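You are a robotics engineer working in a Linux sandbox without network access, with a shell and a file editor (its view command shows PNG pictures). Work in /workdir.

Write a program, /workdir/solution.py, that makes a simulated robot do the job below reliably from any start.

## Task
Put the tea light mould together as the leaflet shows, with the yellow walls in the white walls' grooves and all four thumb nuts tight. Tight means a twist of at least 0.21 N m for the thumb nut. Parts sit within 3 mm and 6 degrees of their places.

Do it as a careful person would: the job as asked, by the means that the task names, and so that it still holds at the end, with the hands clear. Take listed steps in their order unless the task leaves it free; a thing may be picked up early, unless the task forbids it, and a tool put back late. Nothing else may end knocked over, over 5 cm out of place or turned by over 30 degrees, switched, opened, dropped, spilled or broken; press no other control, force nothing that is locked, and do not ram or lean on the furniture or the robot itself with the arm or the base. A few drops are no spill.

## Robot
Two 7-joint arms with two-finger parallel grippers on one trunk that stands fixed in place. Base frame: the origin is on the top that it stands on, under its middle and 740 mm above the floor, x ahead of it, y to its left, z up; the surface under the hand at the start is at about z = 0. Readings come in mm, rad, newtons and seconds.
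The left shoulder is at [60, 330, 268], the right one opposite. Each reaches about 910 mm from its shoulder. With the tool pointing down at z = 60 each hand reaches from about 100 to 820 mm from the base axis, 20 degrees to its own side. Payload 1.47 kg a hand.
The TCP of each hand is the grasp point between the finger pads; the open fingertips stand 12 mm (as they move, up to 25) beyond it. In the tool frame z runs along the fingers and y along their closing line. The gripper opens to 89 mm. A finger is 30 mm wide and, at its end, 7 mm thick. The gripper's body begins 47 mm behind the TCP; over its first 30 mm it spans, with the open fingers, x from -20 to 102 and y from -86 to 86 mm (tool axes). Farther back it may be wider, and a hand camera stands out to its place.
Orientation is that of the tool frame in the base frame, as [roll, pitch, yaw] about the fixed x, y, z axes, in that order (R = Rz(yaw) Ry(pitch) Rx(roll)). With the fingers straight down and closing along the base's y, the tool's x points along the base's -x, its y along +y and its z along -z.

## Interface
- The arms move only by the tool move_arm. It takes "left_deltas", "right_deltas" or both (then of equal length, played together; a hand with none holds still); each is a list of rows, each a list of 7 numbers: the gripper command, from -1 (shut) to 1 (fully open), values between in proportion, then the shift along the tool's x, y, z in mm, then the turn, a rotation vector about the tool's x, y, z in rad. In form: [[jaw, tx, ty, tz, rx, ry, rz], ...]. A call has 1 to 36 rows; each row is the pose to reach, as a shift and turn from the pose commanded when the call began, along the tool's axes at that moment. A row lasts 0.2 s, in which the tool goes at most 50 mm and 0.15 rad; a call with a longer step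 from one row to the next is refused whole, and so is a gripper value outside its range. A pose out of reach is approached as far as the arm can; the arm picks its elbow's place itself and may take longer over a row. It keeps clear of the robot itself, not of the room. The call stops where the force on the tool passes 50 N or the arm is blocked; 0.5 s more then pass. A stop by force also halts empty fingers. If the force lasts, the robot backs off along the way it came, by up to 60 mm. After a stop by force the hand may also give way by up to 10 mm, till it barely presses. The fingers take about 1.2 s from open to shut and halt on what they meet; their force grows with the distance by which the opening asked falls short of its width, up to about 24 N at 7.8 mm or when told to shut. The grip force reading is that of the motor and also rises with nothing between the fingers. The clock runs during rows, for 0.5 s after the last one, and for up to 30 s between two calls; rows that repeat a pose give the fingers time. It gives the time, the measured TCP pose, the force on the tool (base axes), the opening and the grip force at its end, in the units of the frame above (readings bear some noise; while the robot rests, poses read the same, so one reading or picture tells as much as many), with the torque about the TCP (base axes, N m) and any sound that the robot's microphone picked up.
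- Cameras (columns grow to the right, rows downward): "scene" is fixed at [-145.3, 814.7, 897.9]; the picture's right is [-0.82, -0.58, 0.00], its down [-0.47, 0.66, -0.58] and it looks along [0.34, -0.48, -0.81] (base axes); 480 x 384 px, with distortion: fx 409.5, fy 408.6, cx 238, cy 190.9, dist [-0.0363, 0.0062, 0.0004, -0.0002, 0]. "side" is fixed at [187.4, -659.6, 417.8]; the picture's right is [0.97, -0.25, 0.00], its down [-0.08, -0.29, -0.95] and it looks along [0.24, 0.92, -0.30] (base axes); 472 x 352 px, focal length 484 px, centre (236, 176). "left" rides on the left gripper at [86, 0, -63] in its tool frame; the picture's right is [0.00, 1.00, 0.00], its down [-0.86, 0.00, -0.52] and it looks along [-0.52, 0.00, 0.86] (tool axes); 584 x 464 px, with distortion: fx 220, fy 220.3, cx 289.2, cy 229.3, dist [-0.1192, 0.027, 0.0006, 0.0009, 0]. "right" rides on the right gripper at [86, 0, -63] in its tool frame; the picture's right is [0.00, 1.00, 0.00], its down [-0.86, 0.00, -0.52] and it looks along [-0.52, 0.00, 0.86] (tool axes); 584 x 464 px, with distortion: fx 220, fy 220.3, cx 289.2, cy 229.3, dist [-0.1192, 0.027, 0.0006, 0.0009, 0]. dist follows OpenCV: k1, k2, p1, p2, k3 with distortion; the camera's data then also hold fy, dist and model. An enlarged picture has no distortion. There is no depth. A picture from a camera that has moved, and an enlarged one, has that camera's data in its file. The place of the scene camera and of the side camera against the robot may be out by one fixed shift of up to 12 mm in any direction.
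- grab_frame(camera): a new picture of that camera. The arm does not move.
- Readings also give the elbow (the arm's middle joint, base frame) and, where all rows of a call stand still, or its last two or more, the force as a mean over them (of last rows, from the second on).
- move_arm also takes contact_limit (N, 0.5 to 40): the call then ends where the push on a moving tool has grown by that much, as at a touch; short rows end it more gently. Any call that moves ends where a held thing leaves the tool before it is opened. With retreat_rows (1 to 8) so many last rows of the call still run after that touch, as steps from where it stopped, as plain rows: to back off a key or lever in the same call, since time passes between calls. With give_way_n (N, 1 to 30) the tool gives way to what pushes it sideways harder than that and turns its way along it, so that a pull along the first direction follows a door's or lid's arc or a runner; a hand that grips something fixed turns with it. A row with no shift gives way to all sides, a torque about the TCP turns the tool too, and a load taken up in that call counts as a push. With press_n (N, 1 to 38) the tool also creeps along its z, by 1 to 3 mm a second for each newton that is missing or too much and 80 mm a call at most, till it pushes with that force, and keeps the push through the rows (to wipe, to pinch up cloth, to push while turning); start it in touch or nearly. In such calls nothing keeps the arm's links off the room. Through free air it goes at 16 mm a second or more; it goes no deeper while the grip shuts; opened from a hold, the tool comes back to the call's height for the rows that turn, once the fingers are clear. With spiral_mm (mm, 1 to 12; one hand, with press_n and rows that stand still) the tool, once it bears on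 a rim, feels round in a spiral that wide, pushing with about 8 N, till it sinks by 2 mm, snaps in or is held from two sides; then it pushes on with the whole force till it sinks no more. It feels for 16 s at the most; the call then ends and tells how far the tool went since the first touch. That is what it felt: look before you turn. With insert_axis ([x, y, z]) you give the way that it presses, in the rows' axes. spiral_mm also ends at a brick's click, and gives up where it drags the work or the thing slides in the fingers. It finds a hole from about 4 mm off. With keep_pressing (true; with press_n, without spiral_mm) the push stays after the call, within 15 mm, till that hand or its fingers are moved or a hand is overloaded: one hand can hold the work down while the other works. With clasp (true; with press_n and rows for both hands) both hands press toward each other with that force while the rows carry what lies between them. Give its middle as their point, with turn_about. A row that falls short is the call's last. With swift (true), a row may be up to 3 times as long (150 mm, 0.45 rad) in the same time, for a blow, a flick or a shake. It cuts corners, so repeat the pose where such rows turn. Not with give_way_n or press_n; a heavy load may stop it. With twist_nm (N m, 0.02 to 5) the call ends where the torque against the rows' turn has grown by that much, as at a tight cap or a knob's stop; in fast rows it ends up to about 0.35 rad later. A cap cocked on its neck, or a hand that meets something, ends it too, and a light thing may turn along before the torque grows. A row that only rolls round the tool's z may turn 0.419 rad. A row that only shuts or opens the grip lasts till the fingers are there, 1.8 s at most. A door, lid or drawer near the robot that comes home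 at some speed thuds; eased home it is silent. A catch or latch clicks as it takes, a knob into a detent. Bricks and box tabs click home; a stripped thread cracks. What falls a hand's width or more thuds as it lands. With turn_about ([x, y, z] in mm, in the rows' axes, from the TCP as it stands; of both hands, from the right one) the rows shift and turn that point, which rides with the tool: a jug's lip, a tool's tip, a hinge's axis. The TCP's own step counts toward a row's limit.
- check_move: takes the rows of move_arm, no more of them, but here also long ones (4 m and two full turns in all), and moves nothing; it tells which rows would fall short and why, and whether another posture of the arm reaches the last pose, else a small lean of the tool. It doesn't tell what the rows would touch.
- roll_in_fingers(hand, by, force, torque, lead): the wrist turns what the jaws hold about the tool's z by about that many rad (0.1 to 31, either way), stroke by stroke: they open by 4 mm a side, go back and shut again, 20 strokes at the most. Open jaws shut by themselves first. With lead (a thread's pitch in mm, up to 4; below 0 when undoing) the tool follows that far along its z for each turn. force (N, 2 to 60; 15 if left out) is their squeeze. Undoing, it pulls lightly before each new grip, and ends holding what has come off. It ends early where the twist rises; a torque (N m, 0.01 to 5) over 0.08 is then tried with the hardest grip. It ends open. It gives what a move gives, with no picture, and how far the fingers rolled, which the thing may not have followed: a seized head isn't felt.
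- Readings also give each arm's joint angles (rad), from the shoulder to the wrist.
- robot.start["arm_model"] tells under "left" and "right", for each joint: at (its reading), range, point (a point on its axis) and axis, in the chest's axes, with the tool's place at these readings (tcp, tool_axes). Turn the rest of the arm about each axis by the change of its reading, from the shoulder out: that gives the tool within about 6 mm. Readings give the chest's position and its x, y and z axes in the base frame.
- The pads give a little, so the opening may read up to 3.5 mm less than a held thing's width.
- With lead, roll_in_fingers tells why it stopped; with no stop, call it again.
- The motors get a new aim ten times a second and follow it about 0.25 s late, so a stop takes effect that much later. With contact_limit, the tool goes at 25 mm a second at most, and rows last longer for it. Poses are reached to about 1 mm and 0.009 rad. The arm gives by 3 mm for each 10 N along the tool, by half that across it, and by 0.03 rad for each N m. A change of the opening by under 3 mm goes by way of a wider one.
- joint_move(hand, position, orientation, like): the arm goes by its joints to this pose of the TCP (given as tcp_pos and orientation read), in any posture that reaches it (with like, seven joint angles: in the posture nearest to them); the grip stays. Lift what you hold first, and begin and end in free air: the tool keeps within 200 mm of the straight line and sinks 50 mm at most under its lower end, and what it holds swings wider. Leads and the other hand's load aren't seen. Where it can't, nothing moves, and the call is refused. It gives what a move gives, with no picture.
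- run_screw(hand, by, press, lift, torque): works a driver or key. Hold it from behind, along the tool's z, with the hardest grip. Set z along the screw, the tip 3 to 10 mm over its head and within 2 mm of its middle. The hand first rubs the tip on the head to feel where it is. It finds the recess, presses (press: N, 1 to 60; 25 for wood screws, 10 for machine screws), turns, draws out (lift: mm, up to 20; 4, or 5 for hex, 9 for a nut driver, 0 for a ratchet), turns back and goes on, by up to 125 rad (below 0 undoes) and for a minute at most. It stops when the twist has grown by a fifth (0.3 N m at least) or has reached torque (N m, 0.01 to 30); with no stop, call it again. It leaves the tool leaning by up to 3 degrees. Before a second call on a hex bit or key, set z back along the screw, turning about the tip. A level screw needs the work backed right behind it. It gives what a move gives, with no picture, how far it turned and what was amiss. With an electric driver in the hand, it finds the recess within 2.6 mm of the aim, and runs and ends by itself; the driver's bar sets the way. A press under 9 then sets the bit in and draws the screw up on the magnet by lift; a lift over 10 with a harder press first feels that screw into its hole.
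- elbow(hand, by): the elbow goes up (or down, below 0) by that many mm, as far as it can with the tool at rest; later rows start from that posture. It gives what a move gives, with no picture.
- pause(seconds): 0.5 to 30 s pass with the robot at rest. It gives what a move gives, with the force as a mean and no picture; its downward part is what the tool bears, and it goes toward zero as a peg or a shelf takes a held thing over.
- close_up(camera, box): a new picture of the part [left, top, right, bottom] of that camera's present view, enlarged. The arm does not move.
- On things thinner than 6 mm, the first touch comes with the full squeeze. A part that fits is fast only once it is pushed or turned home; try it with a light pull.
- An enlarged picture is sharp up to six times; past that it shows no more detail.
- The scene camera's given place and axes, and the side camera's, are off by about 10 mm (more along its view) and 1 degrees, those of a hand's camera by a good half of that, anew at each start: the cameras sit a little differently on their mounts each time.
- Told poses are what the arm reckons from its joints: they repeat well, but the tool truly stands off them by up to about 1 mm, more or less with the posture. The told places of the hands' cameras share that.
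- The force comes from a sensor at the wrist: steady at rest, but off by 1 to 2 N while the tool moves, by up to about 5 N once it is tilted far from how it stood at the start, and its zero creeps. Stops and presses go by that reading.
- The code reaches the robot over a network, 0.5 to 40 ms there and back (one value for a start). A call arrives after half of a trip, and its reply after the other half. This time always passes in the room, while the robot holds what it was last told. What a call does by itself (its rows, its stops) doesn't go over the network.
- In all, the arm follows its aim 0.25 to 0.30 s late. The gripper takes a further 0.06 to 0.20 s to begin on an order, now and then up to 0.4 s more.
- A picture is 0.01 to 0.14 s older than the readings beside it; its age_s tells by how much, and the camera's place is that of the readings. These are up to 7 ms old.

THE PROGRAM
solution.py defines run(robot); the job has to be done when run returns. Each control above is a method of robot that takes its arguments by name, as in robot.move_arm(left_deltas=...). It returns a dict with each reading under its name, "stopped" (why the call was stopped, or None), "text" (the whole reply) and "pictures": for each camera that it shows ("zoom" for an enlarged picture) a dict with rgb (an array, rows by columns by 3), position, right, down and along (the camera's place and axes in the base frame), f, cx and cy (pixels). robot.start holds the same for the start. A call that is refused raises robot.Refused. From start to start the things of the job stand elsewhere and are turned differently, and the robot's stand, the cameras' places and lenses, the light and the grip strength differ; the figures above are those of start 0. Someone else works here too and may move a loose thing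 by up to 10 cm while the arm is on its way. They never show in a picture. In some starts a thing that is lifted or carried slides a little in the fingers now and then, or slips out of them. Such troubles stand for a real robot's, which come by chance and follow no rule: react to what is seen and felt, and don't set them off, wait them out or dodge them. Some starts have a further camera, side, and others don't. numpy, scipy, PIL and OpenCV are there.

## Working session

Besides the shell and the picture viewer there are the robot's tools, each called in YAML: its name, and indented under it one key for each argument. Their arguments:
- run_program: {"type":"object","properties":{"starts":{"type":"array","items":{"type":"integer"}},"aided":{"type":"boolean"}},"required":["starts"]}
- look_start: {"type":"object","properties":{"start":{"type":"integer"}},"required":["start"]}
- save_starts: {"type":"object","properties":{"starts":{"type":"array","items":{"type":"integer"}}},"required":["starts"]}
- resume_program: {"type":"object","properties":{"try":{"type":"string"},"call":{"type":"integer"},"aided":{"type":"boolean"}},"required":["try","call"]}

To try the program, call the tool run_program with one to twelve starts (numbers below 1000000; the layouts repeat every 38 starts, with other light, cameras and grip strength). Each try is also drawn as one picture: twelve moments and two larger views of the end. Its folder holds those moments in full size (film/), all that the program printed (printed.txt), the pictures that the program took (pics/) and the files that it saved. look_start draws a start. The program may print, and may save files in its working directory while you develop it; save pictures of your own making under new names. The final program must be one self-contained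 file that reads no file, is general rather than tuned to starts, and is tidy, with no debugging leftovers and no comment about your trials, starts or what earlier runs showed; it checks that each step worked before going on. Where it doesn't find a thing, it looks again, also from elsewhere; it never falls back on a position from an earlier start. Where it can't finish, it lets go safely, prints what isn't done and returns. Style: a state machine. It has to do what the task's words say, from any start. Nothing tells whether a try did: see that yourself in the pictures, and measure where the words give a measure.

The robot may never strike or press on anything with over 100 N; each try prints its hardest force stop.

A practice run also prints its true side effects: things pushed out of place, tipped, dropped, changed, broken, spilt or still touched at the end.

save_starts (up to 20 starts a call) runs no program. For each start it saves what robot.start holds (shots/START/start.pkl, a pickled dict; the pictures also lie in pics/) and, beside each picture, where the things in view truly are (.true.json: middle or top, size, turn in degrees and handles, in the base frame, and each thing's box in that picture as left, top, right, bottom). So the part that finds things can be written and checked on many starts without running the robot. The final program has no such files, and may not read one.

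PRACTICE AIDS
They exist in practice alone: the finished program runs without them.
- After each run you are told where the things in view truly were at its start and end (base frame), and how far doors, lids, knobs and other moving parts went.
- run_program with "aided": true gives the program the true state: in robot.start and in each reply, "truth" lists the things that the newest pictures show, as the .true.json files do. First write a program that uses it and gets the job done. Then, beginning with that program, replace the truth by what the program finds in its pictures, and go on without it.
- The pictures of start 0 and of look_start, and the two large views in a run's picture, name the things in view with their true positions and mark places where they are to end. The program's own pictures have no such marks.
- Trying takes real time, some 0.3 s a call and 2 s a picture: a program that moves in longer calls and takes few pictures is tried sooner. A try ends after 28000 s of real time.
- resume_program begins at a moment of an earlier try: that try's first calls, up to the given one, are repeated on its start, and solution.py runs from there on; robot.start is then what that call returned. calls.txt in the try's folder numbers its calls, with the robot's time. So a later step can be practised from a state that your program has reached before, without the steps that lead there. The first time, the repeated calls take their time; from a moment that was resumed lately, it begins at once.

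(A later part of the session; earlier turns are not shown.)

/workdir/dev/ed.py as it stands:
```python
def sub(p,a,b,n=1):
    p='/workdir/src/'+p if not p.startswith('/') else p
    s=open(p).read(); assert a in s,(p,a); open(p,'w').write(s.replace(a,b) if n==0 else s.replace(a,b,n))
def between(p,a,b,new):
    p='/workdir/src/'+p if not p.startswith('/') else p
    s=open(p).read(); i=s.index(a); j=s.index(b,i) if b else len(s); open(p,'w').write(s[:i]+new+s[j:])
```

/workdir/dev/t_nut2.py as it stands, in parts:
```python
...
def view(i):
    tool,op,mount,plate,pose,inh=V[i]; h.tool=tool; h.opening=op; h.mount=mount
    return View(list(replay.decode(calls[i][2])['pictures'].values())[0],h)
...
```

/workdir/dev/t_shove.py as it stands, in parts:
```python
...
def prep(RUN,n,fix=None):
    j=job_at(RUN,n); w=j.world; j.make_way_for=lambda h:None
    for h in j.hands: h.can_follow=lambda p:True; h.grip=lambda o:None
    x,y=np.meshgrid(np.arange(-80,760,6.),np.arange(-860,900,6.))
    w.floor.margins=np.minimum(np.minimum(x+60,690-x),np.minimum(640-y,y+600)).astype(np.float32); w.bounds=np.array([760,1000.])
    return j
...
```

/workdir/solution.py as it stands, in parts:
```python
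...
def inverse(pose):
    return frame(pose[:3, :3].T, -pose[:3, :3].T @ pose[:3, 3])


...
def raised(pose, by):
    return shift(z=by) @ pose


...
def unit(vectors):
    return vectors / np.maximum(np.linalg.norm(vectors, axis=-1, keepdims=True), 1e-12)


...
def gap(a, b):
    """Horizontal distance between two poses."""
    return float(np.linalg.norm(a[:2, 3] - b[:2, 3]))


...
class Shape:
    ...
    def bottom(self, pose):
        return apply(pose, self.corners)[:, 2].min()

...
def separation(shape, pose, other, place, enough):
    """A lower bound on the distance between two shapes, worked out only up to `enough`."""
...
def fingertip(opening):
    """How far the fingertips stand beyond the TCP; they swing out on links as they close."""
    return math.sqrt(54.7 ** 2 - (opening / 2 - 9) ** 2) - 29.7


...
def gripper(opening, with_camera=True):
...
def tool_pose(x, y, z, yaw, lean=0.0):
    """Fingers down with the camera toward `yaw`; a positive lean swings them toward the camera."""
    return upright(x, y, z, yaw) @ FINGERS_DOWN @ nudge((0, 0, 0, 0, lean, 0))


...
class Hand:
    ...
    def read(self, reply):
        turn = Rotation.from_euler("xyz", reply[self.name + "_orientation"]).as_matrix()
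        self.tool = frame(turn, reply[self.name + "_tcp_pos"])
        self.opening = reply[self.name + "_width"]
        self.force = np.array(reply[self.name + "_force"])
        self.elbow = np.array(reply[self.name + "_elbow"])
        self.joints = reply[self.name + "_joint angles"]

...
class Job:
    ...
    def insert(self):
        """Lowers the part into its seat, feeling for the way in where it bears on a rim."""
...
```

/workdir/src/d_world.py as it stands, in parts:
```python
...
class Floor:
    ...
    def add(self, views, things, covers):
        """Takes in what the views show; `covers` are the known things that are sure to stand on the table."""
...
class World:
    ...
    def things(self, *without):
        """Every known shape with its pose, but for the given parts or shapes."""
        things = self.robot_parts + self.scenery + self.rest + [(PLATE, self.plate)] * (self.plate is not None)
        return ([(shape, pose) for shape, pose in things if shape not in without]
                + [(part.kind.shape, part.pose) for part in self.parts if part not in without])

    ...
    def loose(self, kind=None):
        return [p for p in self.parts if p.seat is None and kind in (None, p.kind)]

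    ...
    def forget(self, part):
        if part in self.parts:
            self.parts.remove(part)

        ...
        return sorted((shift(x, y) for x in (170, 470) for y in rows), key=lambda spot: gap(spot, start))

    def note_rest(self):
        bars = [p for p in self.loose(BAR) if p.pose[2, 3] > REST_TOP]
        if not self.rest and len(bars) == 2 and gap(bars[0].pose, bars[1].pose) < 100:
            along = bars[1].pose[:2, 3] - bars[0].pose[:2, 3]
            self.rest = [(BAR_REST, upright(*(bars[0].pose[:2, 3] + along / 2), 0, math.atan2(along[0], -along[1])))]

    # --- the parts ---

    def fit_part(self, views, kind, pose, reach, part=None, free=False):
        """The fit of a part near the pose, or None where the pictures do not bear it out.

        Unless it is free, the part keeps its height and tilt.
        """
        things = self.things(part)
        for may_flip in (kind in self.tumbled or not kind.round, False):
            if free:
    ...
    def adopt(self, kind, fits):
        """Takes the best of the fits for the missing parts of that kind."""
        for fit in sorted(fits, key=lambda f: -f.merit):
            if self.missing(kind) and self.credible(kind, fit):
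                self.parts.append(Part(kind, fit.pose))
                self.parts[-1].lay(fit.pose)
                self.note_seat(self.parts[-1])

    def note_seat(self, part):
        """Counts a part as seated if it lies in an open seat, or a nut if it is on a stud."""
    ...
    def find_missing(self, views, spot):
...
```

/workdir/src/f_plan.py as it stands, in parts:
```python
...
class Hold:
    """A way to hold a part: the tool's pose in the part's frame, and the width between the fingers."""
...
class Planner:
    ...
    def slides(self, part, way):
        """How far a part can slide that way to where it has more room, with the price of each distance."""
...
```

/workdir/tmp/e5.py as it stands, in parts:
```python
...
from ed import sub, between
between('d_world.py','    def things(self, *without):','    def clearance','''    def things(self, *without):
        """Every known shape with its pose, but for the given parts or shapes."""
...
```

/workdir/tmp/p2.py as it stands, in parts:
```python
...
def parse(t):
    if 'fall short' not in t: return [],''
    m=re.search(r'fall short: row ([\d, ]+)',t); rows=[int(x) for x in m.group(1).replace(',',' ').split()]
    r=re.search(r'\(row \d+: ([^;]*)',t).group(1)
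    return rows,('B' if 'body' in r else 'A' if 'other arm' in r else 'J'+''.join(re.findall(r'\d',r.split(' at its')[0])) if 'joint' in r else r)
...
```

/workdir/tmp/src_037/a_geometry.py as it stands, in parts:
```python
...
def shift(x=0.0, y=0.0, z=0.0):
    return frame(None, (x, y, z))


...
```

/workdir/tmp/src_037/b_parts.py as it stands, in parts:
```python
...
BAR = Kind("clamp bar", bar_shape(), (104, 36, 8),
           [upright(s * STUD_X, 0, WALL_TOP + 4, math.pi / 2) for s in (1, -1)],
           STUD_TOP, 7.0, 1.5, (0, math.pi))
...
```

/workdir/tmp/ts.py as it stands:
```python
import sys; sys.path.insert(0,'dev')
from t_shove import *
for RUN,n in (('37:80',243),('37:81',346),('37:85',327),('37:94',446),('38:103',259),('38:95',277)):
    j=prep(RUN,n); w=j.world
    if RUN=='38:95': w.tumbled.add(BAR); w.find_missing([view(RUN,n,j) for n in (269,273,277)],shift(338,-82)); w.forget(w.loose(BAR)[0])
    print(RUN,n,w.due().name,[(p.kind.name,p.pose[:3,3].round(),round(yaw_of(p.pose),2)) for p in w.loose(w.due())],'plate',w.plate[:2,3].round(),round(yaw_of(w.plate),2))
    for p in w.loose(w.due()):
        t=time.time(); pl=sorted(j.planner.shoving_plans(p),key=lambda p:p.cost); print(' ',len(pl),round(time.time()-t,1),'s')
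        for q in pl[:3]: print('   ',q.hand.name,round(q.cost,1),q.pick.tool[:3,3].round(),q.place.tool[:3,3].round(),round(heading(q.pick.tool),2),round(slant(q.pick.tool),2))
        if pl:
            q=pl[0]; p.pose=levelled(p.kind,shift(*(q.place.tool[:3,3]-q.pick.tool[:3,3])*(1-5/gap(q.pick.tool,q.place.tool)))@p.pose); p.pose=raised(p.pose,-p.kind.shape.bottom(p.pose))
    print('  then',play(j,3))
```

View /workdir/tmp/a.png

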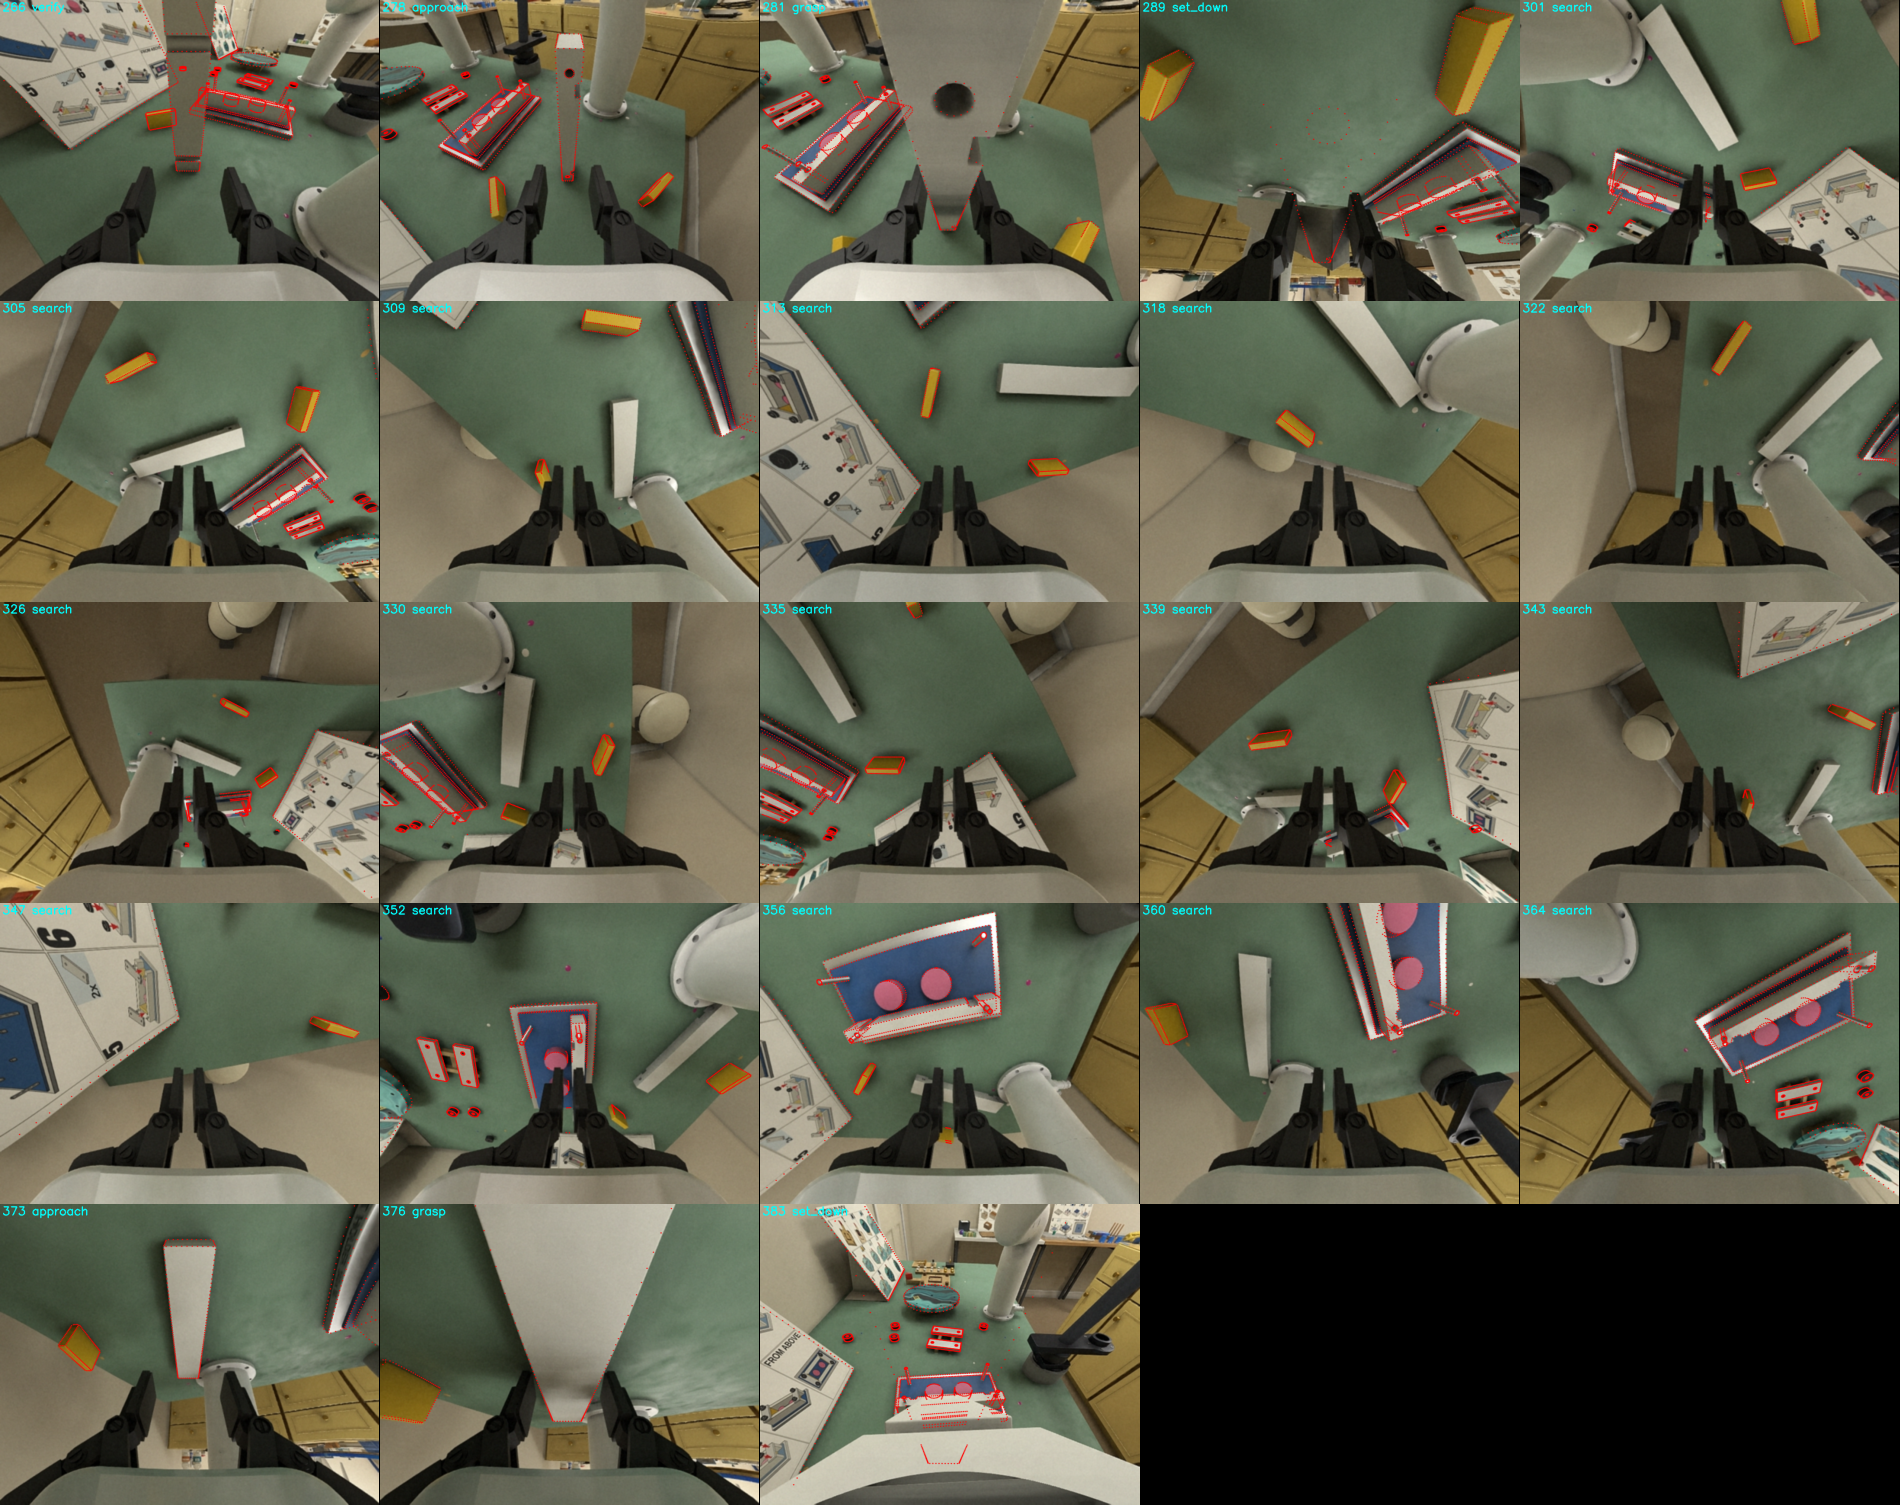

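```bash
cd /workdir && python3 - <<'E'
import sys; sys.path.insert(0,'dev')
from ed import *
sub('d_world.py','''                self.note_seat(self.parts[-1])
''','''                self.note_seat(self.parts[-1])
                self.shift_rest(self.parts[-1])
''')
sub('d_world.py','''    # --- the parts ---
''','''    def shift_rest(self, part):
        """Moves the rest out of a part that lies flat on the table: the part must have knocked it aside."""
        if part.upright and part.kind.shape.bottom(part.pose) < 2:
            for shape, pose in self.rest:
                while separation(shape, pose, part.kind.shape, part.pose, 1.0) < 0 < gap(pose, part.pose):
                    pose[:2, 3] += unit(pose[:2, 3] - part.pose[:2, 3])

    # --- the parts ---
''')
E
python3 tmp/ts.py | tail -6; python3 dev/build.py; awk 'length>120' solution.py; python3 -m pyflakes solution.py 2>&1 | head; grep -n "\] \* (" solution.py; grep -n "\* (" solution.py | grep "\]" | head -30
```

```text
    left 25.2 [460. 347.  27.] [443. 133.  27.] -2.92 0.12
    left 25.3 [460. 347.  27.] [445. 163.  27.] -2.92 0.12
  then r16/0.75 l1 l1
38:95 277 clamp bar [('clamp bar', array([ 335., -122.,    4.]), 0.17)] plate [338.  30.] 1.58
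  0 0.3 s
  then NONE:clamp bar[array([ 335., -122.])]
2563 lines
python3.13: No module named pyflakes
964:        things = self.robot_parts + self.scenery + self.rest + [(PLATE, self.plate)] * (self.plate is not None)
1179:        for level in levels or [REST_TOP] * (kind is BAR) + [0.0]:
1967:        plans, length = [], unit(part.pose[:3, 0] * (1, 1, 0))
121:    return np.array([[1, -1], [1, 1], [-1, 1], [-1, -1]]) * (length / 2, width / 2)
170:        outer = outline + bevel * (sides + np.roll(sides, 1, axis=0))[:, :2]
253:        clear = np.where(rim[:, None], table[:, 6:9], outward) * (0.3 + 0.5 * table[:, 13:14])
478:                             y * radial + p1 * (r2 + 2 * y * y) + 2 * p2 * x * y], axis=-1)
486:            rays[..., :2] -= 0.7 * (self.pixels(rays) - pixels) / self.focal
717:            verdict += sign * (contrast - 0.2) * square_on * view.focal[0] / np.linalg.norm(sight)
795:            spots, score = spots[likely], (inside * (1 - 0.7 * outside))[likely]
863:            moves = step * rng.normal(size=(len(places), 6)) * (np.arange(len(places)) % 25 > 0)[:, None]
920:        self.margins = self.CELL * (inside - outside)[10:-10, 10:-10]
964:        things = self.robot_parts + self.scenery + self.rest + [(PLATE, self.plate)] * (self.plate is not None)
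1179:        for level in levels or [REST_TOP] * (kind is BAR) + [0.0]:
1286:    own_up = unit(up * (1, 1, 0)) if kind.round and axis < 2 else np.eye(3)[axis] * np.sign(up[axis])
1453:            place[2, 3] += lift * min(1.0, 4 * part, 4 * (1 - part))
1497:            unloaded = self.tool @ shift(*-(self.force @ self.tool[:3, :3]) * (0.15, 0.15, 0.3))
1793:            tool = tool_pose(*hand.shoulder[:2] + unit(away) * (distance - back) + aside, height, bearing + roll, lean)
1967:        plans, length = [], unit(part.pose[:3, 0] * (1, 1, 0))
2374:            goal[:3, 3] += 0.8 * (self.world.plate[:3, 3] - (goal @ plan.in_hand)[:3, 3]) * (1, 1, 0)
```

```bash
cd /workdir && cat > tmp/t95.py <<'E'
import sys; sys.path.insert(0,'dev')
from t_shove import *
RUN='38:95'; j=prep(RUN,277); w=j.world; w.tumbled.add(BAR); w.find_missing([view(RUN,n,j) for n in (269,273,277)],shift(338,-82)); w.forget(w.loose(BAR)[0])
p=w.loose(BAR)[0]; print(w.rest[0][1][:3,3])
nm=lambda sh:[k for k,v in globals().items() if v is sh or getattr(v,'shape',None) is sh][0]
for way in (p.pose[:3,0],-p.pose[:3,0]):
    print(way,[(a,round(b)) for a,b in j.planner.slides(p,way)])
    for far in (0,10,30,60,90):
        print(far,[(nm(t[0]),round(separation(BAR.shape,shift(*far*way)@p.pose,*t,5),1)) for t in w.things(p) if separation(BAR.shape,shift(*far*way)@p.pose,*t,5)<5])
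E
python3 tmp/t95.py
```

```text
[ 310.04 -211.65    0.  ]
[ 0.99  0.17 -0.  ] []
0 [('BAR_REST', np.float64(0.1)), ('PLATE', np.float64(1.0))]
10 [('BAR_REST', np.float64(0.1)), ('PLATE', np.float64(-0.5))]
30 [('BAR_REST', np.float64(4.9)), ('PLATE', np.float64(-3.1))]
60 [('PLATE', np.float64(-3.1))]
90 [('PLATE', np.float64(-3.1))]
[-0.99 -0.17  0.  ] [(30, 16), (60, 13), (90, 9), (120, 3), (150, 2), (180, 3), (210, 4), (240, 4)]
0 [('BAR_REST', np.float64(0.1)), ('PLATE', np.float64(1.0))]
10 [('BAR_REST', np.float64(0.1)), ('PLATE', np.float64(2.6))]
30 [('BAR_REST', np.float64(0.1))]
60 [('BAR_REST', np.float64(0.1))]
90 [('BAR_REST', np.float64(2.3))]
```

```bash
cd /workdir && python3 - <<'E'
import sys; sys.path.insert(0,'dev')
from ed import *
between('f_plan.py','        for level, side, skew, lean in itertools.product(levels','    def shoving_plans','''        deviations = [(0, 0), (6, 0), (-6, 0), (0, 0.3), (0, -0.3)]
        for level, side, lean, (aside, skew) in itertools.product(levels, (1, -1), (0, 0.12, -0.12), deviations):
            yaw = math.atan2(side * way[0], -side * way[1]) + skew
            tool = tool_pose(*part.pose[:2, 3], 0, yaw, lean) @ shift(aside, 0, -fingertip(0))
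            tool = raised(tool, level - gripper(0).bottom(tool))
            while (room := separation(gripper(0), tool, part.kind.shape, part.pose, 5.0)) < 5:
                tool = shift(*(room - 6) * way) @ tool
            yield Hold(inverse(part.pose) @ tool, 0, level / 10 + 10 * abs(lean) + abs(aside) / 3 + 20 * abs(skew))

''')
E
python3 tmp/ts.py | grep -v "^    "; python3 dev/build.py; awk 'length>120' solution.py; cat > tmp/unused.py <<'E'
import ast,re,collections
src=open('/workdir/solution.py').read(); t=ast.parse(src)
names=set()
for n in ast.walk(t):
    if isinstance(n,(ast.FunctionDef,ast.ClassDef)): names.add(n.name)
    elif isinstance(n,ast.Name) and isinstance(n.ctx,ast.Store): names.add(n.id)
    elif isinstance(n,ast.Attribute) and isinstance(n.ctx,ast.Store): names.add(n.attr)
    elif isinstance(n,ast.arg): names.add(n.arg)
    elif isinstance(n,ast.alias): names.add(n.asname or n.name)
c=collections.Counter(re.findall(r'[A-Za-z_]\w*',src))
print('used once:',[n for n in names if c[n]==1])
import builtins
print('undefined:',{n.id for n in ast.walk(t) if isinstance(n,ast.Name) and n.id not in names and not hasattr(builtins,n.id)})
E
python3 tmp/unused.py
```

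```text
37:80 243 long wall [('long wall', array([247., 271.,  18.]), 1.58)] plate [331. 273.] 1.57
  587 8.6 s
  then [long l39/-0.52>1.05 w40 at500,-100] [long l13/1.05>-0.52 w20 at500,-100] l4
37:81 346 clamp bar [('clamp bar', array([294., 414.,   4.]), 0.25)] plate [330. 273.] 1.83
  118 2.1 s
  then l1 l1 l1
37:85 327 clamp bar [('clamp bar', array([437.,  92.,   4.]), 1.58)] plate [290.  81.] 0.02
  130 3.4 s
  then l2 r1 r1
37:94 446 clamp bar [('clamp bar', array([315., -83.,   4.]), 0.07)] plate [330.  65.] 1.58
  246 4.9 s
  then r1 l1 l1
38:103 259 clamp bar [('clamp bar', array([452., 276.,   4.]), 1.49)] plate [308. 284.] 3.06
  14 0.9 s
  then r16/0.75 l1 l1
38:95 277 clamp bar [('clamp bar', array([ 335., -122.,    4.]), 0.17)] plate [338.  30.] 1.58
  24 0.8 s
  then r12/-0.25 NONE:clamp bar[]
2564 lines
used once: []
undefined: {'setback'}
```

run_program:
  starts: [200,201,202,203,204,205,206,207,208,209,210,211]

```text
start 200: the program ran to its end; ended at 1242 s after 469 calls; force stops 0; side effects: none; picture: runs/039_start200/film.png
truly, at the start (base frame, mm): mould plate middle [315.0, 89.0, 39.0], turned -90.0 degrees; mould core middle [179.0, 34.0, 10.0], turned -121.0 degrees; long mould wall middle [478.0, 318.0, 20.0], turned 100.0 degrees; short mould wall middle [184.0, 248.0, 20.0], turned 137.0 degrees; clamp bar middle [263.0, -214.0, 16.0], turned -110.0 degrees; mould core middle [417.0, -126.0, 10.0], turned -67.0 degrees; long mould wall middle [215.0, 432.0, 20.0], turned -5.0 degrees; short mould wall middle [319.0, 311.0, 20.0], turned -16.0 degrees; clamp bar middle [237.0, -284.0, 16.0], turned -110.0 degrees; thumb nut middle [373.0, -231.0, 8.0], turned -33.0 degrees; thumb nut middle [446.0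, -254.0, 8.0], turned 171.0 degrees; thumb nut middle [439.0, -10.0, 8.0], turned 76.0 degrees; thumb nut middle [240.0, -114.0, 8.0], turned 42.0 degrees; mould leaflet middle [629.0, 78.0, 133.0], turned -89.0 degrees; clamp bar rest middle [250.0, -249.0, 6.0], turned -110.0 degrees; resin clock face middle [336.0, -450.0, 46.0], turned -65.0 degrees
truly, at the end (base frame, mm): mould plate middle [315.0, 89.0, 39.0], turned -90.0 degrees; mould core middle [315.0, 55.0, 30.0], turned -106.0 degrees; long mould wall middle [354.0, 89.0, 40.0], turned 90.0 degrees; short mould wall middle [315.0, 13.0, 40.0], turned 90.0 degrees; clamp bar middle [315.0, -3.0, 64.0], turned -90.0 degrees; mould core middle [315.0, 123.0, 30.0], turned -71.0 degrees; long mould wall middle [276.0, 89.0, 40.0], turned -90.0 degrees; short mould wall middle [314.0, 165.0, 40.0], turned -90.0 degrees; clamp bar middle [314.0, 180.0, 64.0], turned -90.0 degrees; thumb nut middle [353.0, 181.0, 75.0], turned -25.0 degrees; thumb nut middle [277.0, 181.0, 75.0], turned -162.0 degrees; thumb nut middle [353.0, -3.0, 75.0], turned 47.0 degrees; thumb nut middle [277.0, -3.0, 75.0], turned 5.0 degrees; resin clock face middle [336.0, -450.0, 46.0], turned -65.0 degrees
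Setback in grasp: the arm was stopped in row 7 (left hand): the held thing left the tool; the commanded pose is now the measured one
Setback in grasp: the thumb nut is no longer between the fingers
The mould is put together and all four nuts are tight.

start 201: the program ran to its end; ended at 1162 s after 456 calls; force stops 0; side effects: none; picture: runs/039_start201/film.png
truly, at the start (base frame, mm): mould plate middle [372.0, 80.0, 39.0], turned -90.0 degrees; mould core middle [445.0, -154.0, 10.0], turned -32.0 degrees; long mould wall middle [408.0, 413.0, 20.0], turned 180.0 degrees; short mould wall middle [224.0, 172.0, 20.0], turned -87.0 degrees; clamp bar middle [259.0, -209.0, 16.0], turned -101.0 degrees; mould core middle [171.0, -2.0, 10.0], turned -75.0 degrees; long mould wall middle [272.0, 326.0, 20.0], turned 1.0 degrees; short mould wall middle [433.0, 359.0, 20.0], turned 61.0 degrees; clamp bar middle [244.0, -282.0, 16.0], turned -101.0 degrees; thumb nut middle [454.0, -88.0, 8.0], turned 144.0 degrees; thumb nut middle [96.0, -14.0, 8.0], turned 92.0 degrees; thumb nut middle [384.0, -178.0, 8.0], turned 1.0 degrees; thumb nut middle [286.0, -80.0, 8.0], turned -177.0 degrees; mould leaflet middle [619.0, 70.0, 133.0], turned -87.0 degrees; clamp bar rest middle [252.0, -245.0, 6.0], turned -101.0 degrees
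truly, at the end (base frame, mm): mould plate middle [370.0, 81.0, 39.0], turned -91.0 degrees; mould core middle [370.0, 47.0, 30.0], turned -34.0 degrees; long mould wall middle [409.0, 79.0, 40.0], turned 89.0 degrees; short mould wall middle [368.0, 4.0, 40.0], turned -92.0 degrees; clamp bar middle [368.0, -11.0, 64.0], turned -91.0 degrees; mould core middle [371.0, 114.0, 30.0], turned -67.0 degrees; long mould wall middle [332.0, 81.0, 40.0], turned -91.0 degrees; short mould wall middle [371.0, 157.0, 40.0], turned 88.0 degrees; clamp bar middle [373.0, 172.0, 64.0], turned 89.0 degrees; thumb nut middle [407.0, -12.0, 75.0], turned 110.0 degrees; thumb nut middle [410.0, 172.0, 75.0], turned 85.0 degrees; thumb nut middle [334.0, 173.0, 75.0], turned -19.0 degrees; thumb nut middle [331.0, -11.0, 75.0], turned 167.0 degrees; resin clock face middle [336.0, -450.0, 46.0], turned -65.0 degrees
Setback in grasp: the mould core is no longer between the fingers
The mould is put together and all four nuts are tight.

start 202: the program ran to its end; ended at 1161 s after 486 calls; force stops 0; side effects: none; picture: runs/039_start202/film.png
truly, at the start (base frame, mm): mould plate middle [237.0, 426.0, 39.0], turned -86.0 degrees; mould core middle [372.0, 453.0, 10.0], turned 75.0 degrees; long mould wall middle [316.0, 592.0, 20.0], turned -176.0 degrees; short mould wall middle [42.0, 497.0, 20.0], turned -164.0 degrees; clamp bar middle [141.0, 221.0, 16.0], turned -113.0 degrees; mould core middle [297.0, 198.0, 10.0], turned -105.0 degrees; long mould wall middle [137.0, 682.0, 20.0], turned 16.0 degrees; short mould wall middle [333.0, 721.0, 20.0], turned 132.0 degrees; clamp bar middle [112.0, 153.0, 16.0], turned -113.0 degrees;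 thumb nut middle [397.0, -31.0, 8.0], turned -110.0 degrees; thumb nut middle [353.0, 385.0, 8.0], turned 43.0 degrees; thumb nut middle [321.0, 261.0, 8.0], turned -113.0 degrees; thumb nut middle [409.0, 302.0, 8.0], turned 166.0 degrees; resin clock face middle [286.0, -100.0, 46.0], turned -65.0 degrees; clock face block middle [286.0, -100.0, 20.0], turned -90.0 degrees; mould leaflet middle [549.0, 389.0, 133.0], turned -90.0 degrees
truly, at the end (base frame, mm): mould plate middle [236.0, 426.0, 39.0], turned -86.0 degrees; mould core middle [234.0, 460.0, 30.0], turned 79.0 degrees; long mould wall middle [275.0, 428.0, 40.0], turned 94.0 degrees; short mould wall middle [242.0, 349.0, 40.0], turned 94.0 degrees; clamp bar middle [231.0, 517.0, 64.0], turned -86.0 degrees; mould core middle [238.0, 392.0, 30.0], turned -72.0 degrees; long mould wall middle [198.0, 423.0, 40.0], turned -86.0 degrees; short mould wall middle [231.0, 502.0, 40.0], turned 94.0 degrees; clamp bar middle [243.0, 335.0, 64.0], turned -86.0 degrees; thumb nut middle [205.0, 332.0, 75.0], turned -149.0 degrees; thumb nut middle [280.0, 337.0, 75.0], turned -2.0 degrees; thumb nut middle [192.0, 515.0, 75.0], turned -67.0 degrees; thumb nut middle [268.0, 520.0, 75.0], turned -134.0 degrees; clock movement middle [220.0, -655.0, 27.0], turned -90.0 degrees; stud holder middle [296.0, -533.0, 6.0], turned -90.0 degrees; clock hand holder middle [371.0, -655.0, 10.0], turned -90.0 degrees
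Setback in align: the plate is not where it was
The mould is put together and all four nuts are tight.

start 203: the program ran to its end; ended at 1073 s after 487 calls; force stops 0; side effects: none; picture: runs/039_start203/film.png
truly, at the start (base frame, mm): mould plate middle [337.0, 119.0, 39.0], turned -87.0 degrees; mould core middle [266.0, -72.0, 10.0], turned -64.0 degrees; long mould wall middle [186.0, 293.0, 20.0], turned -95.0 degrees; short mould wall middle [268.0, 313.0, 20.0], turned -58.0 degrees; clamp bar middle [314.0, -193.0, 16.0], turned -58.0 degrees; mould core middle [188.0, -35.0, 10.0], turned -19.0 degrees; long mould wall middle [470.0, 227.0, 20.0], turned -90.0 degrees; short mould wall middle [372.0, 409.0, 20.0], turned -113.0 degrees; clamp bar middle [353.0, -256.0, 16.0], turned -58.0 degrees; thumb nut middle [411.0, -58.0, 8.0], turned 35.0 degrees; thumb nut middle [136.0, -169.0, 8.0], turned 133.0 degrees; thumb nut middle [332.0, -52.0, 8.0], turned -119.0 degrees; thumb nut middle [184.0, 96.0, 8.0], turned -3.0 degrees; mould leaflet middle [627.0, 41.0, 133.0], turned -89.0 degrees; clamp bar rest middle [333.0, -224.0, 6.0], turned -58.0 degrees
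truly, at the end (base frame, mm): mould plate middle [337.0, 119.0, 39.0], turned -87.0 degrees; mould core middle [338.0, 85.0, 30.0], turned -46.0 degrees; long mould wall middle [375.0, 121.0, 40.0], turned 93.0 degrees; short mould wall middle [340.0, 43.0, 40.0], turned -87.0 degrees; clamp bar middle [341.0, 28.0, 64.0], turned -87.0 degrees; mould core middle [335.0, 153.0, 30.0], turned -1.0 degrees; long mould wall middle [298.0, 117.0, 40.0], turned -87.0 degrees; short mould wall middle [331.0, 195.0, 40.0], turned -87.0 degrees; clamp bar middle [332.0, 211.0, 64.0], turned -87.0 degrees; thumb nut middle [380.0, 29.0, 75.0], turned 3.0 degrees; thumb nut middle [370.0, 213.0, 75.0], turned 101.0 degrees; thumb nut middle [304.0, 25.0, 75.0], turned -155.0 degrees; thumb nut middle [294.0, 209.0, 75.0], turned 2.0 degrees; resin clock face middle [336.0, -450.0, 46.0], turned -65.0 degrees
The mould is put together and all four nuts are tight.

start 204: the program ran to its end; ended at 1202 s after 433 calls; force stops 0; side effects: none; picture: runs/039_start204/film.png
truly, at the start (base frame, mm): mould plate middle [353.0, 120.0, 39.0], turned 174.0 degrees; mould core middle [174.0, 34.0, 10.0], turned -22.0 degrees; long mould wall middle [326.0, 247.0, 20.0], turned -179.0 degrees; short mould wall middle [231.0, 370.0, 20.0], turned -65.0 degrees; clamp bar middle [281.0, -231.0, 16.0], turned -98.0 degrees; mould core middle [451.0, -224.0, 10.0], turned -166.0 degrees; long mould wall middle [277.0, 298.0, 20.0], turned -1.0 degrees; short mould wall middle [319.0, 409.0, 20.0], turned 173.0 degrees; clamp bar middle [271.0, -305.0, 16.0], turned -98.0 degrees; thumb nut middle [443.0, -92.0, 8.0], turned -32.0 degrees; thumb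 nut middle [159.0, -43.0, 8.0], turned -164.0 degrees; thumb nut middle [549.0, -340.0, 8.0], turned 8.0 degrees; thumb nut middle [167.0, -99.0, 8.0], turned 56.0 degrees; mould leaflet middle [630.0, 65.0, 133.0], turned -90.0 degrees; clamp bar rest middle [276.0, -268.0, 6.0], turned -98.0 degrees
truly, at the end (base frame, mm): mould plate middle [351.0, 120.0, 39.0], turned 174.0 degrees; mould core middle [317.0, 124.0, 30.0], turned 17.0 degrees; long mould wall middle [354.0, 159.0, 40.0], turned 174.0 degrees; short mould wall middle [426.0, 113.0, 40.0], turned -6.0 degrees; clamp bar middle [259.0, 130.0, 64.0], turned -6.0 degrees; mould core middle [385.0, 117.0, 30.0], turned -156.0 degrees; long mould wall middle [346.0, 82.0, 40.0], turned -6.0 degrees; short mould wall middle [275.0, 128.0, 40.0], turned -6.0 degrees; clamp bar middle [443.0, 111.0, 64.0], turned -6.0 degrees; thumb nut middle [438.0, 73.0, 75.0], turned -56.0 degrees; thumb nut middle [255.0, 92.0, 75.0], turned -175.0 degrees; thumb nut middle [446.0, 149.0, 75.0], turned 16.0 degrees; thumb nut middle [263.0, 168.0, 75.0], turned 58.0 degrees; resin clock face middle [336.0, -450.0, 46.0], turned -65.0 degrees
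Setback in insert: the short wall stopped 39.8 mm over its seat
The mould is put together and all four nuts are tight.

start 205: the program ran to its end; ended at 1286 s after 473 calls; force stops 0; side effects: none; picture: runs/039_start205/film.png
truly, at the start (base frame, mm): mould plate middle [323.0, 39.0, 39.0], turned -93.0 degrees; mould core middle [125.0, 136.0, 10.0], turned 93.0 degrees; long mould wall middle [352.0, 239.0, 20.0], turned 180.0 degrees; short mould wall middle [529.0, 391.0, 20.0], turned 174.0 degrees; clamp bar middle [314.0, -208.0, 16.0], turned -60.0 degrees; mould core middle [117.0, -9.0, 10.0], turned -92.0 degrees; long mould wall middle [353.0, 360.0, 20.0], turned -128.0 degrees; short mould wall middle [451.0, 164.0, 20.0], turned 20.0 degrees; clamp bar middle [351.0, -272.0, 16.0], turned -60.0 degrees; thumb nut middle [369.0, -354.0, 8.0], turned -66.0 degrees; thumb nut middle [129.0, -139.0, 8.0], turned 173.0 degrees; thumb nut middle [446.0, -111.0, 8.0], turned -2.0 degrees; thumb nut middle [209.0, -244.0, 8.0], turned -14.0 degrees; clamp bar rest middle [332.0, -240.0, 6.0], turned -60.0 degrees; mould leaflet middle [605.0, 105.0, 133.0], turned -84.0 degrees; resin clock face middle [336.0, -450.0, 46.0], turned -65.0 degrees
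truly, at the end (base frame, mm): mould plate middle [318.0, 37.0, 39.0], turned -92.0 degrees; mould core middle [318.0, 71.0, 30.0], turned 122.0 degrees; long mould wall middle [356.0, 36.0, 40.0], turned 88.0 degrees; short mould wall middle [315.0, -39.0, 40.0], turned 88.0 degrees; clamp bar middle [314.0, -54.0, 64.0], turned -91.0 degrees; mould core middle [317.0, 3.0, 30.0], turned -103.0 degrees; long mould wall middle [279.0, 38.0, 40.0], turned -92.0 degrees; short mould wall middle [319.0, 113.0, 40.0], turned 88.0 degrees; clamp bar middle [320.0, 129.0, 64.0], turned -92.0 degrees; thumb nut middle [282.0, 130.0, 75.0], turned 150.0 degrees; thumb nut middle [277.0, -54.0, 75.0], turned 128.0 degrees; thumb nut middle [353.0, -56.0, 75.0], turned -27.0 degrees; thumb nut middle [358.0, 128.0, 75.0], turned -13.0 degrees; resin clock face middle [336.0, -450.0, 46.0], turned -65.0 degrees; clock face block middle [336.0, -450.0, 20.0], turned -90.0 degrees
Setback in grasp: the mould core is no longer between the fingers
The mould is put together and all four nuts are tight.

start 206: the program ran to its end; ended at 1158 s after 458 calls; force stops 0; side effects: none; picture: runs/039_start206/film.png
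truly, at the start (base frame, mm): mould plate middle [287.0, 30.0, 39.0], turned -94.0 degrees; mould core middle [356.0, -156.0, 10.0], turned -120.0 degrees; long mould wall middle [288.0, 213.0, 20.0], turned -167.0 degrees; short mould wall middle [129.0, 19.0, 20.0], turned 22.0 degrees; clamp bar middle [274.0, -254.0, 16.0], turned -87.0 degrees; mould core middle [81.0, -59.0, 10.0], turned -124.0 degrees; long mould wall middle [337.0, 364.0, 20.0], turned -1.0 degrees; short mould wall middle [238.0, 301.0, 20.0], turned -133.0 degrees; clamp bar middle [278.0, -328.0, 16.0], turned -87.0 degrees; thumb nut middle [204.0, -182.0, 8.0], turned 154.0 degrees; thumb nut middle [368.0, -307.0, 8.0], turned -85.0 degrees; thumb nut middle [11.0, -182.0, 8.0], turned 156.0 degrees; thumb nut middle [405.0, 60.0, 8.0], turned 66.0 degrees; mould leaflet middle [557.0, -1.0, 133.0], turned -95.0 degrees
truly, at the end (base frame, mm): mould plate middle [286.0, 31.0, 39.0], turned -93.0 degrees; mould core middle [284.0, -3.0, 30.0], turned -133.0 degrees; long mould wall middle [324.0, 28.0, 40.0], turned 86.0 degrees; short mould wall middle [281.0, -46.0, 40.0], turned 86.0 degrees; clamp bar middle [280.0, -61.0, 64.0], turned -94.0 degrees; mould core middle [288.0, 65.0, 30.0], turned -143.0 degrees; long mould wall middle [248.0, 32.0, 40.0], turned -94.0 degrees; short mould wall middle [290.0, 106.0, 40.0], turned -94.0 degrees; clamp bar middle [292.0, 122.0, 64.0], turned -94.0 degrees; thumb nut middle [243.0, -59.0, 75.0], turned 138.0 degrees; thumb nut middle [319.0, -63.0, 75.0], turned -76.0 degrees; thumb nut middle [254.0, 125.0, 75.0], turned -65.0 degrees; thumb nut middle [329.0, 120.0, 75.0], turned 45.0 degrees; resin clock face middle [286.0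, -500.0, 46.0], turned -65.0 degrees
Setback in grasp: the mould core is no longer between the fingers
The mould is put together and all four nuts are tight.

start 207: the program ran to its end; ended at 1118 s after 407 calls; force stops 0; side effects: none; picture: runs/039_start207/film.png
truly, at the start (base frame, mm): mould plate middle [264.0, 110.0, 39.0], turned -94.0 degrees; mould core middle [420.0, 9.0, 10.0], turned -107.0 degrees; long mould wall middle [84.0, 160.0, 20.0], turned 49.0 degrees; short mould wall middle [260.0, 300.0, 20.0], turned -10.0 degrees; clamp bar middle [270.0, -67.0, 16.0], turned -75.0 degrees; mould core middle [395.0, -64.0, 10.0], turned 79.0 degrees; long mould wall middle [303.0, 464.0, 20.0], turned 8.0 degrees; short mould wall middle [409.0, 260.0, 20.0], turned 59.0 degrees; clamp bar middle [290.0, -138.0, 16.0], turned -75.0 degrees; thumb nut middle [396.0, 132.0, 8.0], turned 2.0 degrees; thumb nut middle [82.0, -43.0, 8.0], turned 1.0 degrees; thumb nut middle [259.0, -224.0, 8.0], turned 65.0 degrees; thumb nut middle [398.0, -239.0, 8.0], turned 60.0 degrees; mould leaflet middle [582.0, 119.0, 133.0], turned -90.0 degrees; clamp bar rest middle [280.0, -103.0, 6.0], turned -75.0 degrees
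truly, at the end (base frame, mm): mould plate middle [263.0, 110.0, 39.0], turned -95.0 degrees; mould core middle [261.0, 76.0, 30.0], turned -126.0 degrees; long mould wall middle [302.0, 107.0, 40.0], turned 85.0 degrees; short mould wall middle [257.0, 34.0, 40.0], turned -94.0 degrees; clamp bar middle [256.0, 19.0, 64.0], turned -94.0 degrees; mould core middle [267.0, 144.0, 30.0], turned 74.0 degrees; long mould wall middle [225.0, 113.0, 40.0], turned -95.0 degrees; short mould wall middle [269.0, 186.0, 40.0], turned 85.0 degrees; clamp bar middle [272.0, 202.0, 64.0], turned -95.0 degrees; thumb nut middle [309.0, 199.0, 75.0], turned -30.0 degrees; thumb nut middle [233.0, 205.0, 75.0], turned 91.0 degrees; thumb nut middle [218.0, 22.0, 75.0], turned 26.0 degrees; thumb nut middle [294.0, 15.0, 75.0], turned 16.0 degrees; resin clock face middle [286.0, -400.0, 46.0], turned -65.0 degrees; stud holder middle [296.0, -833.0, 6.0], turned -90.0 degrees
The mould is put together and all four nuts are tight.

start 208: the program ran to its end; ended at 1235 s after 473 calls; force stops 0; side effects: none; picture: runs/039_start208/film.png
truly, at the start (base frame, mm): mould plate middle [331.0, 65.0, 39.0], turned -90.0 degrees; mould core middle [211.0, 5.0, 10.0], turned -128.0 degrees; long mould wall middle [324.0, 224.0, 20.0], turned -178.0 degrees; short mould wall middle [355.0, 379.0, 20.0], turned 116.0 degrees; clamp bar middle [230.0, -195.0, 16.0], turned -117.0 degrees; mould core middle [407.0, -178.0, 10.0], turned -28.0 degrees; long mould wall middle [380.0, 300.0, 20.0], turned 10.0 degrees; short mould wall middle [216.0, 350.0, 20.0], turned 110.0 degrees; clamp bar middle [197.0, -261.0, 16.0], turned -117.0 degrees; thumb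 nut middle [315.0, -101.0, 8.0], turned -85.0 degrees; thumb nut middle [432.0, -96.0, 8.0], turned 7.0 degrees; thumb nut middle [419.0, -337.0, 8.0], turned -55.0 degrees; thumb nut middle [457.0, -1.0, 8.0], turned -85.0 degrees; mould leaflet middle [630.0, 65.0, 133.0], turned -90.0 degrees
truly, at the end (base frame, mm): mould plate middle [328.0, 64.0, 39.0], turned -89.0 degrees; mould core middle [328.0, 30.0, 30.0], turned -128.0 degrees; long mould wall middle [366.0, 64.0, 40.0], turned 91.0 degrees; short mould wall middle [325.0, 140.0, 40.0], turned 91.0 degrees; clamp bar middle [329.0, -28.0, 64.0], turned -89.0 degrees; mould core middle [327.0, 97.0, 30.0], turned -28.0 degrees; long mould wall middle [289.0, 63.0, 40.0], turned -89.0 degrees; short mould wall middle [329.0, -13.0, 40.0], turned 91.0 degrees; clamp bar middle [326.0, 156.0, 64.0], turned -89.0 degrees; thumb nut middle [291.0, -29.0, 75.0], turned -129.0 degrees; thumb nut middle [367.0, -28.0, 75.0], turned -18.0 degrees; thumb nut middle [288.0, 155.0, 75.0], turned -61.0 degrees; thumb nut middle [364.0, 156.0, 75.0], turned -102.0 degrees; resin clock face middle [336.0, -450.0, 46.0], turned -65.0 degrees; clock face block middle [336.0, -450.0, 20.0], turned -90.0 degrees
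Setback in verify: the clamp bar is not seen where it was left
Setback in grasp: the thumb nut is no longer between the fingers
The mould is put together and all four nuts are tight.

start 209: the program ran to its end; ended at 1189 s after 424 calls; force stops 0; side effects: none; picture: runs/039_start209/film.png
truly, at the start (base frame, mm): mould plate middle [337.0, 30.0, 39.0], turned -89.0 degrees; mould core middle [200.0, 58.0, 10.0], turned 59.0 degrees; long mould wall middle [213.0, 243.0, 20.0], turned 19.0 degrees; short mould wall middle [410.0, 220.0, 20.0], turned -37.0 degrees; clamp bar middle [326.0, -160.0, 16.0], turned -109.0 degrees; mould core middle [447.0, -228.0, 10.0], turned 110.0 degrees; long mould wall middle [457.0, 388.0, 20.0], turned -179.0 degrees; short mould wall middle [180.0, 378.0, 20.0], turned 110.0 degrees; clamp bar middle [303.0, -231.0, 16.0], turned -109.0 degrees; thumb nut middle [327.0, -321.0, 8.0], turned 55.0 degrees; thumb nut middle [180.0, -90.0, 8.0], turned 123.0 degrees; thumb nut middle [538.0, -346.0, 8.0], turned -136.0 degrees; thumb nut middle [441.0, -152.0, 8.0], turned -58.0 degrees; clamp bar rest middle [315.0, -196.0, 6.0], turned -109.0 degrees; mould leaflet middle [614.0, 66.0, 133.0], turned -90.0 degrees; resin clock face middle [336.0, -450.0, 46.0], turned -65.0 degrees
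truly, at the end (base frame, mm): mould plate middle [336.0, 30.0, 39.0], turned -90.0 degrees; mould core middle [336.0, -4.0, 30.0], turned 61.0 degrees; long mould wall middle [298.0, 30.0, 40.0], turned -89.0 degrees; short mould wall middle [335.0, 107.0, 40.0], turned -90.0 degrees; clamp bar middle [336.0, -62.0, 64.0], turned -91.0 degrees; mould core middle [336.0, 65.0, 30.0], turned 156.0 degrees; long mould wall middle [374.0, 31.0, 40.0], turned 90.0 degrees; short mould wall middle [337.0, -45.0, 40.0], turned 90.0 degrees; clamp bar middle [336.0, 122.0, 64.0], turned -89.0 degrees; thumb nut middle [297.0, 122.0, 75.0], turned -15.0 degrees; thumb nut middle [299.0, -62.0, 75.0], turned 118.0 degrees; thumb nut middle [373.0, 123.0, 75.0], turned -115.0 degrees; thumb nut middle [375.0, -61.0, 75.0], turned -84.0 degrees; resin clock face middle [336.0, -450.0, 46.0], turned -65.0 degrees
The mould is put together and all four nuts are tight.

start 210: the program ran to its end; ended at 1275 s after 494 calls; force stops 0; side effects: none; picture: runs/039_start210/film.png
truly, at the start (base frame, mm): mould plate middle [265.0, -4.0, 39.0], turned -90.0 degrees; mould core middle [362.0, -287.0, 10.0], turned 24.0 degrees; long mould wall middle [304.0, 171.0, 20.0], turned -177.0 degrees; short mould wall middle [413.0, 87.0, 20.0], turned -180.0 degrees; clamp bar middle [256.0, -259.0, 16.0], turned -89.0 degrees; mould core middle [130.0, 31.0, 10.0], turned 172.0 degrees; long mould wall middle [288.0, 242.0, 20.0], turned 3.0 degrees; short mould wall middle [144.0, 208.0, 20.0], turned -171.0 degrees; clamp bar middle [258.0, -333.0, 16.0], turned -89.0 degrees; thumb nut middle [227.0, -183.0, 8.0], turned -163.0 degrees; thumb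 nut middle [411.0, -63.0, 8.0], turned -112.0 degrees; thumb nut middle [40.0, -191.0, 8.0], turned 178.0 degrees; thumb nut middle [143.0, -201.0, 8.0], turned -112.0 degrees; mould leaflet middle [580.0, 15.0, 133.0], turned -90.0 degrees; clamp bar rest middle [257.0, -296.0, 6.0], turned -89.0 degrees; resin clock face middle [286.0, -500.0, 46.0], turned -65.0 degrees
truly, at the end (base frame, mm): mould plate middle [264.0, -4.0, 39.0], turned -90.0 degrees; mould core middle [264.0, -38.0, 30.0], turned 69.0 degrees; long mould wall middle [303.0, -4.0, 40.0], turned 90.0 degrees; short mould wall middle [263.0, 72.0, 40.0], turned 90.0 degrees; clamp bar middle [265.0, -96.0, 64.0], turned -90.0 degrees; mould core middle [264.0, 30.0, 30.0], turned 142.0 degrees; long mould wall middle [226.0, -4.0, 40.0], turned -90.0 degrees; short mould wall middle [264.0, -80.0, 40.0], turned -90.0 degrees; clamp bar middle [264.0, 88.0, 64.0], turned -90.0 degrees; thumb nut middle [226.0, -96.0, 75.0], turned 171.0 degrees; thumb nut middle [302.0, -96.0, 75.0], turned -122.0 degrees; thumb nut middle [226.0, 88.0, 75.0], turned 8.0 degrees; thumb nut middle [302.0, 88.0, 75.0], turned 159.0 degrees; resin clock face middle [286.0, -500.0, 46.0], turned -65.0 degrees; clock face block middle [286.0, -500.0, 20.0], turned -90.0 degrees
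Setback in grasp: the thumb nut is no longer between the fingers
The mould is put together and all four nuts are tight.

start 211: the program ran to its end; ended at 1202 s after 445 calls; force stops 0; side effects: none; picture: runs/039_start211/film.png
truly, at the start (base frame, mm): mould plate middle [377.0, 97.0, 39.0], turned -98.0 degrees; mould core middle [95.0, -96.0, 10.0], turned 157.0 degrees; long mould wall middle [473.0, 438.0, 20.0], turned -173.0 degrees; short mould wall middle [214.0, 146.0, 20.0], turned -36.0 degrees; clamp bar middle [292.0, -176.0, 16.0], turned -102.0 degrees; mould core middle [387.0, -91.0, 10.0], turned -78.0 degrees; long mould wall middle [274.0, 338.0, 20.0], turned 157.0 degrees; short mould wall middle [132.0, 73.0, 20.0], turned -21.0 degrees; clamp bar middle [276.0, -249.0, 16.0], turned -102.0 degrees; thumb nut middle [232.0, 77.0, 8.0], turned 120.0 degrees; thumb nut middle [451.0, -285.0, 8.0], turned 56.0 degrees; thumb nut middle [464.0, -115.0, 8.0], turned -63.0 degrees; thumb nut middle [219.0, -34.0, 8.0], turned 2.0 degrees; mould leaflet middle [623.0, 85.0, 133.0], turned -90.0 degrees; clamp bar rest middle [284.0, -213.0, 6.0], turned -102.0 degrees
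truly, at the end (base frame, mm): mould plate middle [375.0, 96.0, 39.0], turned -99.0 degrees; mould core middle [380.0, 129.0, 30.0], turned 132.0 degrees; long mould wall middle [413.0, 91.0, 40.0], turned 81.0 degrees; short mould wall middle [363.0, 21.0, 40.0], turned -99.0 degrees; clamp bar middle [360.0, 5.0, 64.0], turned -99.0 degrees; mould core middle [369.0, 63.0, 30.0], turned -96.0 degrees; long mould wall middle [337.0, 102.0, 40.0], turned -99.0 degrees; short mould wall middle [387.0, 172.0, 40.0], turned -99.0 degrees; clamp bar middle [390.0, 187.0, 64.0], turned -99.0 degrees; thumb nut middle [352.0, 193.0, 75.0], turned 115.0 degrees; thumb nut middle [427.0, 181.0, 75.0], turned 79.0 degrees; thumb nut middle [398.0, -1.0, 75.0], turned -88.0 degrees; thumb nut middle [323.0, 11.0, 75.0], turned -40.0 degrees; resin clock face middle [336.0, -450.0, 46.0], turned -65.0 degrees
Setback in grasp: the mould core is no longer between the fingers
The mould is put together and all four nuts are tight.
```

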